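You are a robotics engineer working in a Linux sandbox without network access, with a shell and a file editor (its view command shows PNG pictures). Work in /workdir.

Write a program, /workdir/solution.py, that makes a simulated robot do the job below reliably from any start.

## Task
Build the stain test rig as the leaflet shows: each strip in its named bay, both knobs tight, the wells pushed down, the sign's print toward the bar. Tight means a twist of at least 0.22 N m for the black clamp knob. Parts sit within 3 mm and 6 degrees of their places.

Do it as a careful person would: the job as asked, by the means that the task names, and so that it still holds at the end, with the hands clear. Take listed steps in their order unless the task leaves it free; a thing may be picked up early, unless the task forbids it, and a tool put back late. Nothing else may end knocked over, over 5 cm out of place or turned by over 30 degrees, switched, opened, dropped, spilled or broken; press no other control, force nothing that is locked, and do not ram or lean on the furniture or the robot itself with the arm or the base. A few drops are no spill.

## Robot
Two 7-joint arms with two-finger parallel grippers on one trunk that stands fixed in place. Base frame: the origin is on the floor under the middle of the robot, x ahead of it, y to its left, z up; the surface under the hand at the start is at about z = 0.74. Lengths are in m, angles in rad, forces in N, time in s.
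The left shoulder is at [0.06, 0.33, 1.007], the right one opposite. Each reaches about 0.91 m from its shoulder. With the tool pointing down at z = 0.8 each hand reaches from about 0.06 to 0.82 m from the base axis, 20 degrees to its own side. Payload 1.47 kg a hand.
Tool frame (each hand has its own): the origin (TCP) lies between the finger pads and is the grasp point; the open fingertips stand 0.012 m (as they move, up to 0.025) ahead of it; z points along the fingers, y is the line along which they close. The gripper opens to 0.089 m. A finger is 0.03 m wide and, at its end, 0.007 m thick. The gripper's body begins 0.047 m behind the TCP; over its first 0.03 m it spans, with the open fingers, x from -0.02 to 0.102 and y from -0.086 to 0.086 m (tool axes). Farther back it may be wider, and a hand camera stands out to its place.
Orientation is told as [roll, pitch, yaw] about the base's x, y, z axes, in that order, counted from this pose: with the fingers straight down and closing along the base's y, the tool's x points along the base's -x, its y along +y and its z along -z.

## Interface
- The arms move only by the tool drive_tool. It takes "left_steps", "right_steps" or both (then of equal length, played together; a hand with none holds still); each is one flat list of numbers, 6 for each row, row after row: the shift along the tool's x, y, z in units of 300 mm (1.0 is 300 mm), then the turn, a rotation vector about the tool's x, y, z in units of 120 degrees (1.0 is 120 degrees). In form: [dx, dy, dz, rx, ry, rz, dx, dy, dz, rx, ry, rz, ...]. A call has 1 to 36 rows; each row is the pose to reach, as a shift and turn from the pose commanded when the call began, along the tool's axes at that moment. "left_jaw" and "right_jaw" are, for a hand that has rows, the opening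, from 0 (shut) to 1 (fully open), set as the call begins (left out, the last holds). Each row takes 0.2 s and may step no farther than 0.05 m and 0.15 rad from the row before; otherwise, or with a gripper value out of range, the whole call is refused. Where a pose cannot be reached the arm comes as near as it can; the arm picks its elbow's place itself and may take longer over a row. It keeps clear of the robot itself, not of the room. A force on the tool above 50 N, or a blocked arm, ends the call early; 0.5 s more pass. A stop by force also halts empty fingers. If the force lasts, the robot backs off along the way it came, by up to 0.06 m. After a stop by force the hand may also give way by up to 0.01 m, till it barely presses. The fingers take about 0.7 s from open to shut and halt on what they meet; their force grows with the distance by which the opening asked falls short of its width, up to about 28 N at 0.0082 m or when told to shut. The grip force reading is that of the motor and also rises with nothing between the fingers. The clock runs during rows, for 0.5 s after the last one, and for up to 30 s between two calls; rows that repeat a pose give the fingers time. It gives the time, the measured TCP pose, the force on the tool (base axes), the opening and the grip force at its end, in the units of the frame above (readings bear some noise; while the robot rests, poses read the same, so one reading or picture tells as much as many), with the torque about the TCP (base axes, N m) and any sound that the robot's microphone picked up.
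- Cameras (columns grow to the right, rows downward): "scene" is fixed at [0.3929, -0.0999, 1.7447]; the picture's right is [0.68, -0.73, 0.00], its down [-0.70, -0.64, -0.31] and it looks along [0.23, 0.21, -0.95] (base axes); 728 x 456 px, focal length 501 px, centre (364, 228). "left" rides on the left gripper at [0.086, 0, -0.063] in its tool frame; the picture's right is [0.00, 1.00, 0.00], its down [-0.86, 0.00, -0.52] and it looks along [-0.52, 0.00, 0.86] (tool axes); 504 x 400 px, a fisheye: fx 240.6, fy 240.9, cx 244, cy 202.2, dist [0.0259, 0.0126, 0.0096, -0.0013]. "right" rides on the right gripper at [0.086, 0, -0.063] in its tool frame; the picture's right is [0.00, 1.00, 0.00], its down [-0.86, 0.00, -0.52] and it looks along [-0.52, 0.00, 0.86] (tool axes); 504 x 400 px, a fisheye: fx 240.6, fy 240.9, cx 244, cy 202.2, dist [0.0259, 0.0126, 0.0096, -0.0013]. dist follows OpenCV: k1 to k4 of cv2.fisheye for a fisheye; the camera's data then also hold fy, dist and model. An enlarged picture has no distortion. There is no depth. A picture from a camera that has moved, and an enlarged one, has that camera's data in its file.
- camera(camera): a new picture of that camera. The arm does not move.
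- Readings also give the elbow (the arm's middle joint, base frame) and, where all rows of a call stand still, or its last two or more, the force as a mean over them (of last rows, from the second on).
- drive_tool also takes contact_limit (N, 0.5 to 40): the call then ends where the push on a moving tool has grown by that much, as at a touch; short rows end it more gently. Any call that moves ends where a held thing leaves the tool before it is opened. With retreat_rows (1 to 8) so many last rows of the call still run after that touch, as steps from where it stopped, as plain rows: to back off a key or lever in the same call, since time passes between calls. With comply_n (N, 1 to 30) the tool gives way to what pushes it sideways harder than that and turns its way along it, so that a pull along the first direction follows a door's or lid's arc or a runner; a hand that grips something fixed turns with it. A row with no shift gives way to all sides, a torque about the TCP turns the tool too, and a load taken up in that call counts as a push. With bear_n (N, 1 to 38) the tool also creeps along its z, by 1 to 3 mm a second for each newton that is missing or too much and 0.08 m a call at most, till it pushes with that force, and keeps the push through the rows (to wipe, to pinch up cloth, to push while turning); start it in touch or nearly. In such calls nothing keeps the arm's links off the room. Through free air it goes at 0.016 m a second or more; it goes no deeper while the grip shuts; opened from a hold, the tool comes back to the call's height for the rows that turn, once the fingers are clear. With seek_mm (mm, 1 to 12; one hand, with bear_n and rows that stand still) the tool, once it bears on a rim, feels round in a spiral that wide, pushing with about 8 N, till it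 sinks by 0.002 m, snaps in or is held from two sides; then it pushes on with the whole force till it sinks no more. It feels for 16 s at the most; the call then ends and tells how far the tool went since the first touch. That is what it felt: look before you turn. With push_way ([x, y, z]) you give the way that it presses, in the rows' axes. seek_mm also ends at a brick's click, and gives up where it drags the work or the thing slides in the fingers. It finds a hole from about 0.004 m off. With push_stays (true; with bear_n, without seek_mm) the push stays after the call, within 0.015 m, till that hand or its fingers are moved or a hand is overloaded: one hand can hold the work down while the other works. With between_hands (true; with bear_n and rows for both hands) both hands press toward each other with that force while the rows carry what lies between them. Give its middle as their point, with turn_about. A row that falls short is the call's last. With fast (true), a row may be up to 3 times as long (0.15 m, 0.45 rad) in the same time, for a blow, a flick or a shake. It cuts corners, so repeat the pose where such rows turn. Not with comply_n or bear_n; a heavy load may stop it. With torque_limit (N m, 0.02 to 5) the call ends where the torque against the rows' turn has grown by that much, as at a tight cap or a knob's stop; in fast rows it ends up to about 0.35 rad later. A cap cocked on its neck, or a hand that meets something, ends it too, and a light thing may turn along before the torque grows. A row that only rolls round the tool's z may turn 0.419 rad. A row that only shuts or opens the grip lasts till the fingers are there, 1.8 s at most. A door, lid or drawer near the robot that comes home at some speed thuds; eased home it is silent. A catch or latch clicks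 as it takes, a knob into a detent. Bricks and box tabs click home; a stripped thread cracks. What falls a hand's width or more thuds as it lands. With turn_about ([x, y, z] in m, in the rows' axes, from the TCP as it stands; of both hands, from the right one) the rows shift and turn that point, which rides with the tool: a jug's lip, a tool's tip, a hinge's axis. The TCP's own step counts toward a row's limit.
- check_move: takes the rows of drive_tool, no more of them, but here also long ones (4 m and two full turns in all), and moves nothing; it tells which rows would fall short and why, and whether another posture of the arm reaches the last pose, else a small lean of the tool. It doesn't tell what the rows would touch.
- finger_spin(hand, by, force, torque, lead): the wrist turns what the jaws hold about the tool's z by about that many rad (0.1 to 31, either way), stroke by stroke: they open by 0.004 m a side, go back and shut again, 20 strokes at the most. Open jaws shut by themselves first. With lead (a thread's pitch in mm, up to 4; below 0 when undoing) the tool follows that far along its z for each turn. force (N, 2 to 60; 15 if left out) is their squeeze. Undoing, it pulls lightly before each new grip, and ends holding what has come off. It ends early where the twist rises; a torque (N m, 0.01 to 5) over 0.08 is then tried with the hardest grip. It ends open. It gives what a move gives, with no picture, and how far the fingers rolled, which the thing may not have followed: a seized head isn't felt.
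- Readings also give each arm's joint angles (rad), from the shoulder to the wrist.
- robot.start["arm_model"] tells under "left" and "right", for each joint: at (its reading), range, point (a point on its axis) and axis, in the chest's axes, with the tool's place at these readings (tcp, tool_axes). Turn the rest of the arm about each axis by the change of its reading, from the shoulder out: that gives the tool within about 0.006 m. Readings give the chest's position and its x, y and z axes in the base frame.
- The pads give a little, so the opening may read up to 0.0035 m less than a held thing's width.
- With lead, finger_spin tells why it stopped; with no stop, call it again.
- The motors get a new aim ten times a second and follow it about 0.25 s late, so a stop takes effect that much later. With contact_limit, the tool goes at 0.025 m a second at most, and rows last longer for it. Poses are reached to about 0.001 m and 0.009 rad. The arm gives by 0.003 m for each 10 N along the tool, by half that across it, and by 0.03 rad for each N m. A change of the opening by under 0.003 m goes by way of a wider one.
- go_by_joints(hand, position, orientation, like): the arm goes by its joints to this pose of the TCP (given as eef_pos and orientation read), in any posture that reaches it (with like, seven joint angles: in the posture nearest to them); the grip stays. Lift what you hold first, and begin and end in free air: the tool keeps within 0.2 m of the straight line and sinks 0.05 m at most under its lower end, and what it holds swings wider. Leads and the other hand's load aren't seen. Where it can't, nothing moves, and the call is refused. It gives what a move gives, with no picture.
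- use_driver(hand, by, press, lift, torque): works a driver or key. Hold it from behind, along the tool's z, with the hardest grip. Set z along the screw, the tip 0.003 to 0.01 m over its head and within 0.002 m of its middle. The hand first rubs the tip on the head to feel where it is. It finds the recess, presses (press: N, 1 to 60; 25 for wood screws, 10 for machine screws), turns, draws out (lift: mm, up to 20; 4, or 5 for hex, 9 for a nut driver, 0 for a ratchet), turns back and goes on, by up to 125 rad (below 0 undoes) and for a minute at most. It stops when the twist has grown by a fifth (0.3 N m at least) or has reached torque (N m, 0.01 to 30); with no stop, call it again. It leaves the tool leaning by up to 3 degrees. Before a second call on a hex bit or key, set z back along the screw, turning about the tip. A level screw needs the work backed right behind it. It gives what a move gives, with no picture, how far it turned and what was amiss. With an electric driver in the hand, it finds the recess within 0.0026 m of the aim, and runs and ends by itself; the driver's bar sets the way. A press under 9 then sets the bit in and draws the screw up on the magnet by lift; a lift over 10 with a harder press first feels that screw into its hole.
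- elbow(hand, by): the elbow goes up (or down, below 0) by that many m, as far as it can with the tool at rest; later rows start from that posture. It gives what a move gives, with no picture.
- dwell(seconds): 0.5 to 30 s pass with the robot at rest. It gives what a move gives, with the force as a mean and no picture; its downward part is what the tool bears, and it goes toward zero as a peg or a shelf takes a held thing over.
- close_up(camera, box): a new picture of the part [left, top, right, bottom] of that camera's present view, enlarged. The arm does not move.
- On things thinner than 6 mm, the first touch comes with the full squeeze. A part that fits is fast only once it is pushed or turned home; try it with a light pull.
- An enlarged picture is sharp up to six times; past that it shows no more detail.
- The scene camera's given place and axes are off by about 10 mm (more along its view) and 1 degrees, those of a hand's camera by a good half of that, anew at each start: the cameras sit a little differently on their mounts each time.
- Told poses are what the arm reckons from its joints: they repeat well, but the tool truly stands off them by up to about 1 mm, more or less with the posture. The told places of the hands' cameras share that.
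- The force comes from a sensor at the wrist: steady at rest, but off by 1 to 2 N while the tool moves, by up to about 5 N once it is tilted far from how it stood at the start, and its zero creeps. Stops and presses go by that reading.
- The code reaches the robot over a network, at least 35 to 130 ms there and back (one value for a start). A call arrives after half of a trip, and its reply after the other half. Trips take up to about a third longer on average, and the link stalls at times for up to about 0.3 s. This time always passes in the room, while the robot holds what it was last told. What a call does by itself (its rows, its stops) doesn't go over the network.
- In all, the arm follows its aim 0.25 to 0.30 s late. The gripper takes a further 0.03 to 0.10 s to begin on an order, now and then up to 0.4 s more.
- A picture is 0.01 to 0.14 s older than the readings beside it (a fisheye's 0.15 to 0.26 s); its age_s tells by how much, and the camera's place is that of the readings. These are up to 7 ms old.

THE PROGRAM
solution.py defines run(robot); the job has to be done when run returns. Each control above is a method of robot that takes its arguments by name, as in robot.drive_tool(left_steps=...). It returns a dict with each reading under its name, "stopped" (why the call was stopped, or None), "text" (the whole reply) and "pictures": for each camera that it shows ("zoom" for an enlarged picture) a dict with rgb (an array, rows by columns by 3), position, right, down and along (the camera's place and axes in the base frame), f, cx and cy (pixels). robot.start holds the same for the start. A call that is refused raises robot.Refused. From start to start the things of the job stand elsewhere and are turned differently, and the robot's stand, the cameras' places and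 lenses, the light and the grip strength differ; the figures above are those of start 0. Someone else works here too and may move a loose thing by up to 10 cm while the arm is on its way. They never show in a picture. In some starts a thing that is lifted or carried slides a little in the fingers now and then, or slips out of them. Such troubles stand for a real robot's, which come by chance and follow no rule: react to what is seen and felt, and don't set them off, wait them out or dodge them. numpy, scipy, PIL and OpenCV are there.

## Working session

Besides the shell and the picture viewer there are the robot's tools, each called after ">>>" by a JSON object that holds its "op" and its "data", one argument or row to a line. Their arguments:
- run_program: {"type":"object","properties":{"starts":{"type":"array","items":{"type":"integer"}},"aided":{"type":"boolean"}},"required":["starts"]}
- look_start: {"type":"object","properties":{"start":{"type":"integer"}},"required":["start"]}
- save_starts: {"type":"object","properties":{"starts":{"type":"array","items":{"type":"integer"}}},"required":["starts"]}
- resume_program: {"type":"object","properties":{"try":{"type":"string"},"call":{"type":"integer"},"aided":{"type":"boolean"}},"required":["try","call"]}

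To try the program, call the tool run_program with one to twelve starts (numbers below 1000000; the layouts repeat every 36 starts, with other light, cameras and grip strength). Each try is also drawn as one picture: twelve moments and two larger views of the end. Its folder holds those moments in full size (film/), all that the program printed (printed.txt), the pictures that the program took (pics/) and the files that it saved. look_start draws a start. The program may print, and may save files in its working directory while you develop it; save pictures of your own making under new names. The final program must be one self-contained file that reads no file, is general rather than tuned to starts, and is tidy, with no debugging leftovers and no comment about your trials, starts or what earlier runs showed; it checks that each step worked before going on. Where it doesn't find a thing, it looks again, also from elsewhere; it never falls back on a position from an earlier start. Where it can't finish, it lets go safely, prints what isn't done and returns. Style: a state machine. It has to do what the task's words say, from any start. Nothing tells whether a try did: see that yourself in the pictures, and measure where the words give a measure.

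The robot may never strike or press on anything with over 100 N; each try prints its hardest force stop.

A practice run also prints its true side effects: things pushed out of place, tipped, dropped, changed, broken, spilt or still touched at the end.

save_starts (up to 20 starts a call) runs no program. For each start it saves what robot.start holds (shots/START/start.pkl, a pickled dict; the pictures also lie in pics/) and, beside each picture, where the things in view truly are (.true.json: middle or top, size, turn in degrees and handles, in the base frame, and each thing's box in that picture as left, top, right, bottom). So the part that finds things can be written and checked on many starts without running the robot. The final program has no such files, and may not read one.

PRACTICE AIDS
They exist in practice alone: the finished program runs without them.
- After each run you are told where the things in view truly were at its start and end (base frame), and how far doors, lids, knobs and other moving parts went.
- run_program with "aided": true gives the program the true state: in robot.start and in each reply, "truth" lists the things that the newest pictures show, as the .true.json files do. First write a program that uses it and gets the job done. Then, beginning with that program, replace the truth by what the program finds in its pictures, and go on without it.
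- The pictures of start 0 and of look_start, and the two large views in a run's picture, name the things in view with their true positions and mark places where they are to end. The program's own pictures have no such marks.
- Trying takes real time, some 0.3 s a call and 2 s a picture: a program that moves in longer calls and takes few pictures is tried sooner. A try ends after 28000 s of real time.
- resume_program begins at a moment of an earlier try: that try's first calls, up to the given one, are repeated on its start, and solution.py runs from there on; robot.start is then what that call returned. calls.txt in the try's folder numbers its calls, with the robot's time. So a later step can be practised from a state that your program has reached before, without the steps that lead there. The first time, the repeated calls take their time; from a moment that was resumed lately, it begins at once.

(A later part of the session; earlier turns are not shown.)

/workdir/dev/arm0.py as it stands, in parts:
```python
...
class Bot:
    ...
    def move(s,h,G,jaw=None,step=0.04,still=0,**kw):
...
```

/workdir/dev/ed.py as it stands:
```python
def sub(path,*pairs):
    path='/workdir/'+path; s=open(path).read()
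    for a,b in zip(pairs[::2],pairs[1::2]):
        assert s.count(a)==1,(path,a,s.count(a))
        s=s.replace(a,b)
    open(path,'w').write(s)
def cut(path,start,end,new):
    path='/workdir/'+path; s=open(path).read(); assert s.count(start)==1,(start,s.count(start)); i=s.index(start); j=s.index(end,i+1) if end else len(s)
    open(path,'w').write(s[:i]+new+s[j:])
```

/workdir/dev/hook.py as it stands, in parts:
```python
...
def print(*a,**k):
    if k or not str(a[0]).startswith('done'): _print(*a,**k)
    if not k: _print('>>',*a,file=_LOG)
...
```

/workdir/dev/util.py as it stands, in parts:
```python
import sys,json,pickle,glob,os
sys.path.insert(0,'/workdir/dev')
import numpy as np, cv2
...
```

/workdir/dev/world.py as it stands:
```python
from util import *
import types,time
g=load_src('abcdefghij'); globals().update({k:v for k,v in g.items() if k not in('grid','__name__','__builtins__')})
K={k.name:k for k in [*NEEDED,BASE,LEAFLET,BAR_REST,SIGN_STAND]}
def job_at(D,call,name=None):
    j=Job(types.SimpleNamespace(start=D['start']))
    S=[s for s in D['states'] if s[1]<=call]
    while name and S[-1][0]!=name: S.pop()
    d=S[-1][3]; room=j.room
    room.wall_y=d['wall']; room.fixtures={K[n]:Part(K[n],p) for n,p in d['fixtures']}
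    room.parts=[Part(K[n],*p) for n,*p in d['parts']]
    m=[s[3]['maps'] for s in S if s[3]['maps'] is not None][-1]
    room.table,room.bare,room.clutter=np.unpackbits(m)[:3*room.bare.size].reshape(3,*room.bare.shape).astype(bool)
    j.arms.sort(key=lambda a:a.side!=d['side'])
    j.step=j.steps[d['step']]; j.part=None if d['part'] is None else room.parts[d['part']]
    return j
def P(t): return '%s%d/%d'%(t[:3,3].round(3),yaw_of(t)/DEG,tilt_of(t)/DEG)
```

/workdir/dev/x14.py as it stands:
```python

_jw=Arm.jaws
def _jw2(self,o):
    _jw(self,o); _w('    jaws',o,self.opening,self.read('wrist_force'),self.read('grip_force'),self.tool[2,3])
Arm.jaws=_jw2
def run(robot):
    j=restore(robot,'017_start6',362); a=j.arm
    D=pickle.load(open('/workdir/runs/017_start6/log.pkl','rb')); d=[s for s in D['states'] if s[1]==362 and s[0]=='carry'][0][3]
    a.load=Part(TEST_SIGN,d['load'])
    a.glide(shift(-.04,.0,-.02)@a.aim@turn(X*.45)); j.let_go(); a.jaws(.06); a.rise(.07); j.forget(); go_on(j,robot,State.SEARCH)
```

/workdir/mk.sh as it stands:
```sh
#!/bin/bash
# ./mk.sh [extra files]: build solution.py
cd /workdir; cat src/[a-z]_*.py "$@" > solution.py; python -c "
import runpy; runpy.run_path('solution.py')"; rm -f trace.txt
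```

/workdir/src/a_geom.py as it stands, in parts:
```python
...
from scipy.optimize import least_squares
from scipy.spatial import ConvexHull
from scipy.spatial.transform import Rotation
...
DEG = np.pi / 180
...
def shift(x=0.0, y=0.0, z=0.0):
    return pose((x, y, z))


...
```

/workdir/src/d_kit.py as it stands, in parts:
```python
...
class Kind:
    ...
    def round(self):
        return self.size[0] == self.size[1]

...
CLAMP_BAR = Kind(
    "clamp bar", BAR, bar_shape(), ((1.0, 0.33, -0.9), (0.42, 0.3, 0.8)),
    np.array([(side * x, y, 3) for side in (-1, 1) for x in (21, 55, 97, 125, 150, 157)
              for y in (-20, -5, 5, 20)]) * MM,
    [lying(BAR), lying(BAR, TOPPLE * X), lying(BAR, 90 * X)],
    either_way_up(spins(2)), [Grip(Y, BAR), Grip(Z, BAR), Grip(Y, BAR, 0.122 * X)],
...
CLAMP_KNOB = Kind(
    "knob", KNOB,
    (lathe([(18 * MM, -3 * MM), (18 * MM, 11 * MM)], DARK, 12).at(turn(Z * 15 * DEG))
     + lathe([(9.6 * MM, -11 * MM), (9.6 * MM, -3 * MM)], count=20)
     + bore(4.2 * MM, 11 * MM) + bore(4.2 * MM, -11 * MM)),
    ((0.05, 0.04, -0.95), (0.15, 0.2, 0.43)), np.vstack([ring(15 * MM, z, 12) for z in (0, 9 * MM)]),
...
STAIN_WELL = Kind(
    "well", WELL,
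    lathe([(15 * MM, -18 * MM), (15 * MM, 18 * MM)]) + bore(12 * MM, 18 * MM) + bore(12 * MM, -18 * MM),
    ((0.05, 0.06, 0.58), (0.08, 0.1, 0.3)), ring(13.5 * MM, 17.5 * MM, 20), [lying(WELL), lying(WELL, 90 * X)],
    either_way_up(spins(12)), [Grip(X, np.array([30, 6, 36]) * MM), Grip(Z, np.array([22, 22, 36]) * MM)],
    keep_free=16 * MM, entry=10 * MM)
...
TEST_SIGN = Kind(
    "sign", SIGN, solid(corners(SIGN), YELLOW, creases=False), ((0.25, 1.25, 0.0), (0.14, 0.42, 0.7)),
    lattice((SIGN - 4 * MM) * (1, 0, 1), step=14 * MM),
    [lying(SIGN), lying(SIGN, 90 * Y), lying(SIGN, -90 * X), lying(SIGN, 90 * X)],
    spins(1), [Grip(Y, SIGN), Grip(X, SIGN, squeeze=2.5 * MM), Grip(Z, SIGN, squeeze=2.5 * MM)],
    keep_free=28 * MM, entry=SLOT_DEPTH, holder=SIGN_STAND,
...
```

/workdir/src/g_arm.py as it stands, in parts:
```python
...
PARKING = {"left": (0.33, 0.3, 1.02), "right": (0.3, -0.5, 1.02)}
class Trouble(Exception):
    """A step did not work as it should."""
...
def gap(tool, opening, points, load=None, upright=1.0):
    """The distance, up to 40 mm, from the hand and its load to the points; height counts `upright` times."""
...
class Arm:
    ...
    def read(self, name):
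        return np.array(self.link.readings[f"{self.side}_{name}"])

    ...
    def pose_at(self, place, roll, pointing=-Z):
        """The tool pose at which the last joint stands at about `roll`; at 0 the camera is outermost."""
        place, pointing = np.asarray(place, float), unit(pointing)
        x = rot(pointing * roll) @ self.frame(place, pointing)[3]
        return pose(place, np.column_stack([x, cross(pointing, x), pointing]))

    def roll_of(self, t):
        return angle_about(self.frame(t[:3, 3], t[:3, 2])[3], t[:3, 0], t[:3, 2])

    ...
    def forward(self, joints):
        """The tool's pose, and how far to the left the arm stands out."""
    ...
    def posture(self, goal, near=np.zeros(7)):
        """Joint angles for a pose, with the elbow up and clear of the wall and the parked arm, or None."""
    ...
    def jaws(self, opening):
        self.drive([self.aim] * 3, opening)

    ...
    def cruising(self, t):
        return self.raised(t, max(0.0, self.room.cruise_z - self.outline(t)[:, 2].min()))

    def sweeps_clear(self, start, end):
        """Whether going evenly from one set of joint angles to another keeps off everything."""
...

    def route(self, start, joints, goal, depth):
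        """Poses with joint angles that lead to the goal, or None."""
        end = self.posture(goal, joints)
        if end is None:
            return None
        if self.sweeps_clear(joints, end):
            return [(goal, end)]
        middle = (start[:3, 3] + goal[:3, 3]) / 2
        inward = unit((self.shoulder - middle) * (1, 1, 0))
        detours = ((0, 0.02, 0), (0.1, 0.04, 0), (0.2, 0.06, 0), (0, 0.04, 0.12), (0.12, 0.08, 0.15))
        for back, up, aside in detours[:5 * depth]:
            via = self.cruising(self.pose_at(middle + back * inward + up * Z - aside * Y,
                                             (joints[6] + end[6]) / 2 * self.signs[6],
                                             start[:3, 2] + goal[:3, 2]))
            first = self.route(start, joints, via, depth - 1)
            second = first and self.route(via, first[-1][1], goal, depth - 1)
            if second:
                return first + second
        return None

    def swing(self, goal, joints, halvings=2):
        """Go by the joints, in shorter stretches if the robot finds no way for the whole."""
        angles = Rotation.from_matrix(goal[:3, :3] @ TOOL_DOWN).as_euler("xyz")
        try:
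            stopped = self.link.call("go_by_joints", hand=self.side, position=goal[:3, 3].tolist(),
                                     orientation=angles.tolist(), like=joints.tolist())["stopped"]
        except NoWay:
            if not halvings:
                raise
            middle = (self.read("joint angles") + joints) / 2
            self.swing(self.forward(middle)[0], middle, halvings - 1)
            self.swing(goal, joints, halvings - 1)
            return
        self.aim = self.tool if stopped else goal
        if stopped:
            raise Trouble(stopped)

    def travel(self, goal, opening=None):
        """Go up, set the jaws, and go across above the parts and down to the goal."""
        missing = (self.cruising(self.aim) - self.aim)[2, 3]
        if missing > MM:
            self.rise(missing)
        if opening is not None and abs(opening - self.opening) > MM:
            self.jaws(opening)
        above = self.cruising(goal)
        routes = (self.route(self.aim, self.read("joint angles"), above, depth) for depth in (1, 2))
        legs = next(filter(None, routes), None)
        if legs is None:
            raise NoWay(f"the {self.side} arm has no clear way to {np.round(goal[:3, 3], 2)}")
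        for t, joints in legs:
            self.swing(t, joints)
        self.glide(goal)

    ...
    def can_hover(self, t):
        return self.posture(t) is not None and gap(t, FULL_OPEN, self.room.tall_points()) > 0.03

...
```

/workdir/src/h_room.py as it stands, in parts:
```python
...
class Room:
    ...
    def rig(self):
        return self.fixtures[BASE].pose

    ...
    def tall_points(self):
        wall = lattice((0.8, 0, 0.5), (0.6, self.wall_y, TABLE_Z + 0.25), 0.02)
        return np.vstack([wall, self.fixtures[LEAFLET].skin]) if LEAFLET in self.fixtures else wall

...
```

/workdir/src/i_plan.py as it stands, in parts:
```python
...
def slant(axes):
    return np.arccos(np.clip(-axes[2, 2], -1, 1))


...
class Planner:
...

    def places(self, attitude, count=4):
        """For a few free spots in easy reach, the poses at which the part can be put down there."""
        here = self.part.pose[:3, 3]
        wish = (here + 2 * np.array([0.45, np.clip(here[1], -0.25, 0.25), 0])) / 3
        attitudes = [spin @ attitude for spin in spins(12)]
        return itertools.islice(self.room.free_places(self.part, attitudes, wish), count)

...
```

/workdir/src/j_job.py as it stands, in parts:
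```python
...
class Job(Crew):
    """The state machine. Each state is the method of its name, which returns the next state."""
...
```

View /workdir/runs/021_start6/film.png

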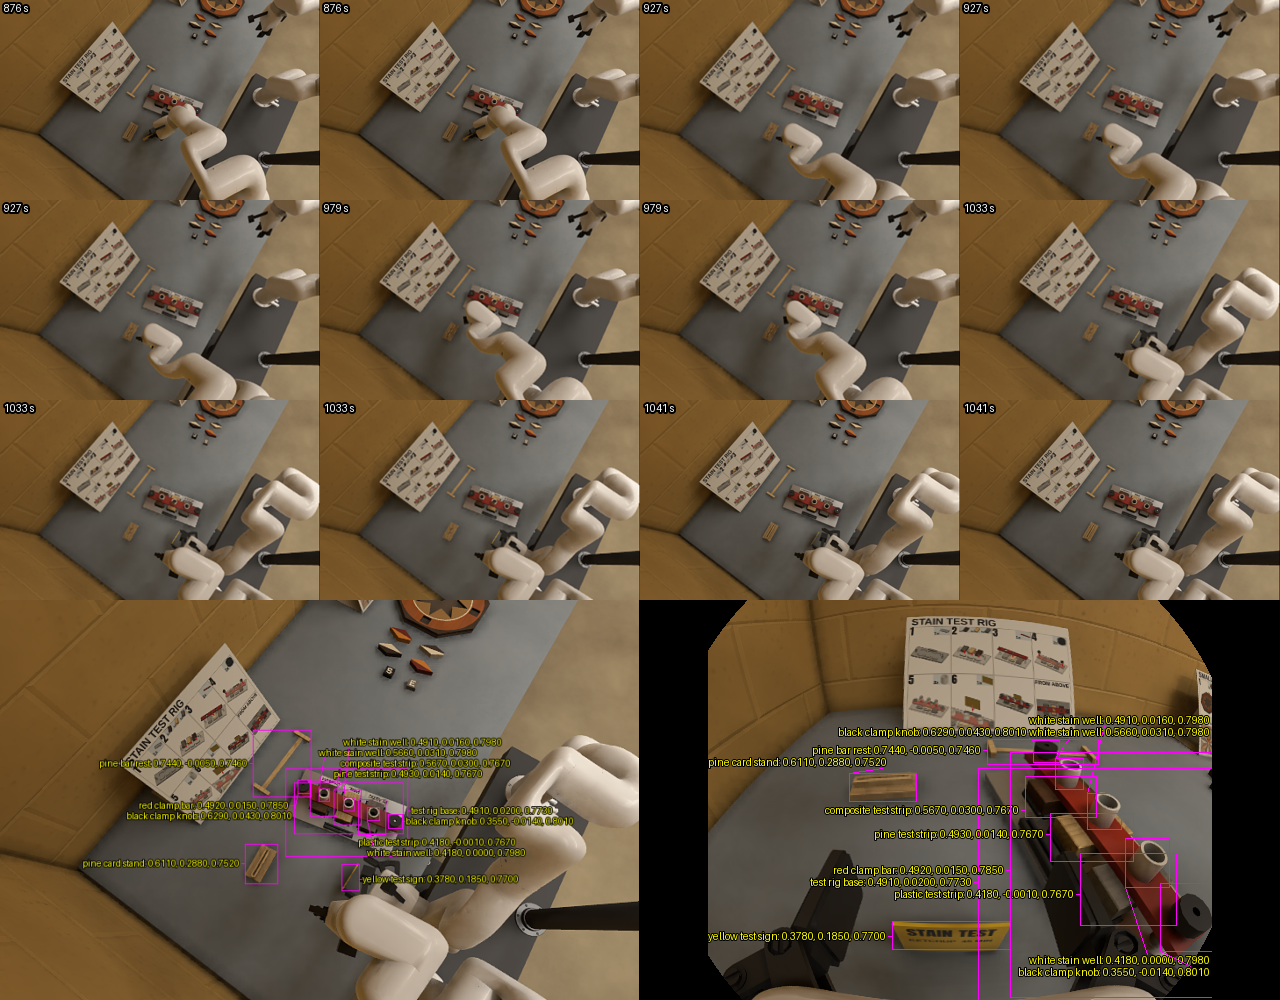

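```bash
cd /workdir && python --version
cat > /tmp/e.py <<'EOF'
import sys; sys.path.insert(0,'/workdir/dev')
from ed import *
sub('src/a_geom.py','from scipy.spatial import','from scipy.sparse.csgraph import dijkstra\nfrom scipy.spatial import')
cut('src/g_arm.py','    def route(','    def swing','''    def detours(self, start, goal, count=160):
        """Poses in free air between two others, straying ever farther from the direct way."""
        dice, tall = np.random.default_rng(0), self.room.tall_points()
        rolls = self.roll_of(start), self.roll_of(goal)
        for stray in np.sqrt(np.linspace(0, 1, count)):
            share = np.clip(0.5 + stray * dice.uniform(-0.7, 0.7), 0, 1)
            mean = start + share * (goal - start)
            place = mean[:3, 3] + stray * dice.uniform((-0.16, -0.16, 0), (0.16, 0.16, 0.12))
            pointing = mean[:3, 2] + stray * dice.uniform((-0.4, -0.4, -1.2), (0.4, 0.4, 0.2))
            via = self.cruising(self.pose_at(place, np.interp(share, (0, 1), rolls), pointing))
            if gap(via, self.opening, tall, self.load) > 0.03:
                yield via

    def route(self, start, joints, goal):
        """The shortest chain of poses, each with its joint angles, that leads clear to the goal, or None."""
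        end = self.posture(goal, joints)
        if end is None:
            return None
        if self.sweeps_clear(joints, end):
            return [(goal, end)]
        stops = [(start, joints), (goal, end)] + [(t, self.posture(t, end)) for t in self.detours(start, goal)]
        stops = [stop for stop in stops if stop[1] is not None]
        angles = np.array([q for _, q in stops])
        lengths = 1 + np.linalg.norm(angles - angles[:, None], axis=-1)
        clear = cache(lambda a, b: self.sweeps_clear(angles[a], angles[b]))
        while (before := dijkstra(lengths, indices=0, return_predecessors=True)[1])[1] >= 0:
            path = [1]
            while path[0]:
                path.insert(0, before[path[0]])
            blocked = next((leg for leg in zip(path, path[1:]) if not clear(*leg)), None)
            if blocked is None:
                return [stops[k] for k in path[1:]]
            lengths[blocked] = 0
        return None

''')
sub('src/g_arm.py','''        above = self.cruising(goal)
        routes = (self.route(self.aim, self.read("joint angles"), above, depth) for depth in (1, 2))
        legs = next(filter(None, routes), None)
''','''        legs = self.route(self.aim, self.read("joint angles"), self.cruising(goal))
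''')
EOF
python /tmp/e.py; cat > dev/r1.py <<'EOF'
from world import *
import collections
D=pickle.load(open('runs/017_start%s/log.pkl'%sys.argv[1],'rb')); j=job_at(D,[x[1] for x in D['states'] if x[0]=='choose'][0]); dice=np.random.default_rng(1); print(j.room.wall_y)
for arm in j.arms:
    C=collections.Counter(); T=[]; s=np.sign(arm.shoulder[1]); park=arm.pose_at(PARKING[arm.side],1.2*s); last=park; n=0
    while n<100:
        place=np.array([dice.uniform(.27,.75),s*dice.uniform(-.2,.45),.8]); a=dice.uniform(-np.pi,np.pi); sl=dice.uniform(0,84)*DEG
        t=arm.cruising(arm.pose_at(place,dice.uniform(-2.8,2.8),(np.sin(sl)*np.cos(a),np.sin(sl)*np.sin(a),-np.cos(sl))))
        if not arm.can_hover(t): continue
        n+=1
        for p,q in ((last,t),(t,park)):
            t0=time.time(); r=arm.route(p,arm.posture(p),q); T.append(time.time()-t0); C[r and len(r)]+=1
            if not r and C[None]<5: print(arm.side,*['%s %.0f %s'%(x[:3,3].round(2),slant(x)/DEG,arm.posture(x).round(1)) for x in (p,q)])
        last=t
    print(C,max(T))
EOF
(OMP_NUM_THREADS=1 python dev/r1.py 6 > /tmp/a.txt 2>&1 & OMP_NUM_THREADS=1 python dev/r1.py 8 > /tmp/b.txt 2>&1; wait; cat /tmp/a.txt /tmp/b.txt)
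```

```text
Python 3.13.15
0.5880000000000003
Counter({1: 143, 2: 57}) 0.3550262451171875
Counter({1: 134, 2: 66}) 0.366302490234375
0.5370000000000001
Counter({1: 139, 2: 61}) 0.37854576110839844
Counter({1: 133, 2: 67}) 0.3353595733642578
```

```bash
cd /workdir && sed -i 's/def places(self, attitude, count=4)/def places(self, attitude, count=6)/' src/i_plan.py && cat > dev/stress.py <<'EOF'

# ---- dev: open the jaws on the way, to practise the recoveries
_carry=Job.carry; _DICE=[]; _SEEN=set(); _choose=Job.choose; _LOST=[]
_ODDS={TEST_SIGN:.7,CLAMP_KNOB:.3,STAIN_WELL:.3,CLAMP_BAR:.3}
def _carry2(j):
    a=j.arm
    if not _DICE: _DICE.append(np.random.default_rng(int(j.room.rig[0,3]*1e5)))
    dice=_DICE[0]
    if j.step not in _SEEN:
        _SEEN.add(j.step)
        if dice.uniform()<_ODDS.get(j.kind,.2):
            s=float(np.clip(dice.uniform(-.3,1.25),0,1)); a.travel(a.cruising(a.aim)); end=a.cruising(j.move.end@j.move.hold)
            q0=a.read('joint angles'); q1=a.posture(end,q0)
            if s>0: a.travel(a.cruising(shift(z=-.03)@a.forward(q0+(q1-q0)*s)[0]))
            a.jaws(a.opening+.006); raise Trouble('TEST DROP at %.2f'%s)
    return _carry(j)
Job.carry=_carry2
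def _choose2(j):
    try: return _choose(j)
    except Trouble:
        _LOST.append(j.step)
        if _LOST.count(j.step)>0: j.step.setbacks=99
        raise
    finally:
        if _N[0]>1000: j.step.setbacks=99
Job.choose=_choose2
EOF
./mk.sh dev/hook.py dev/stress.py
```

```text
(no output)
```

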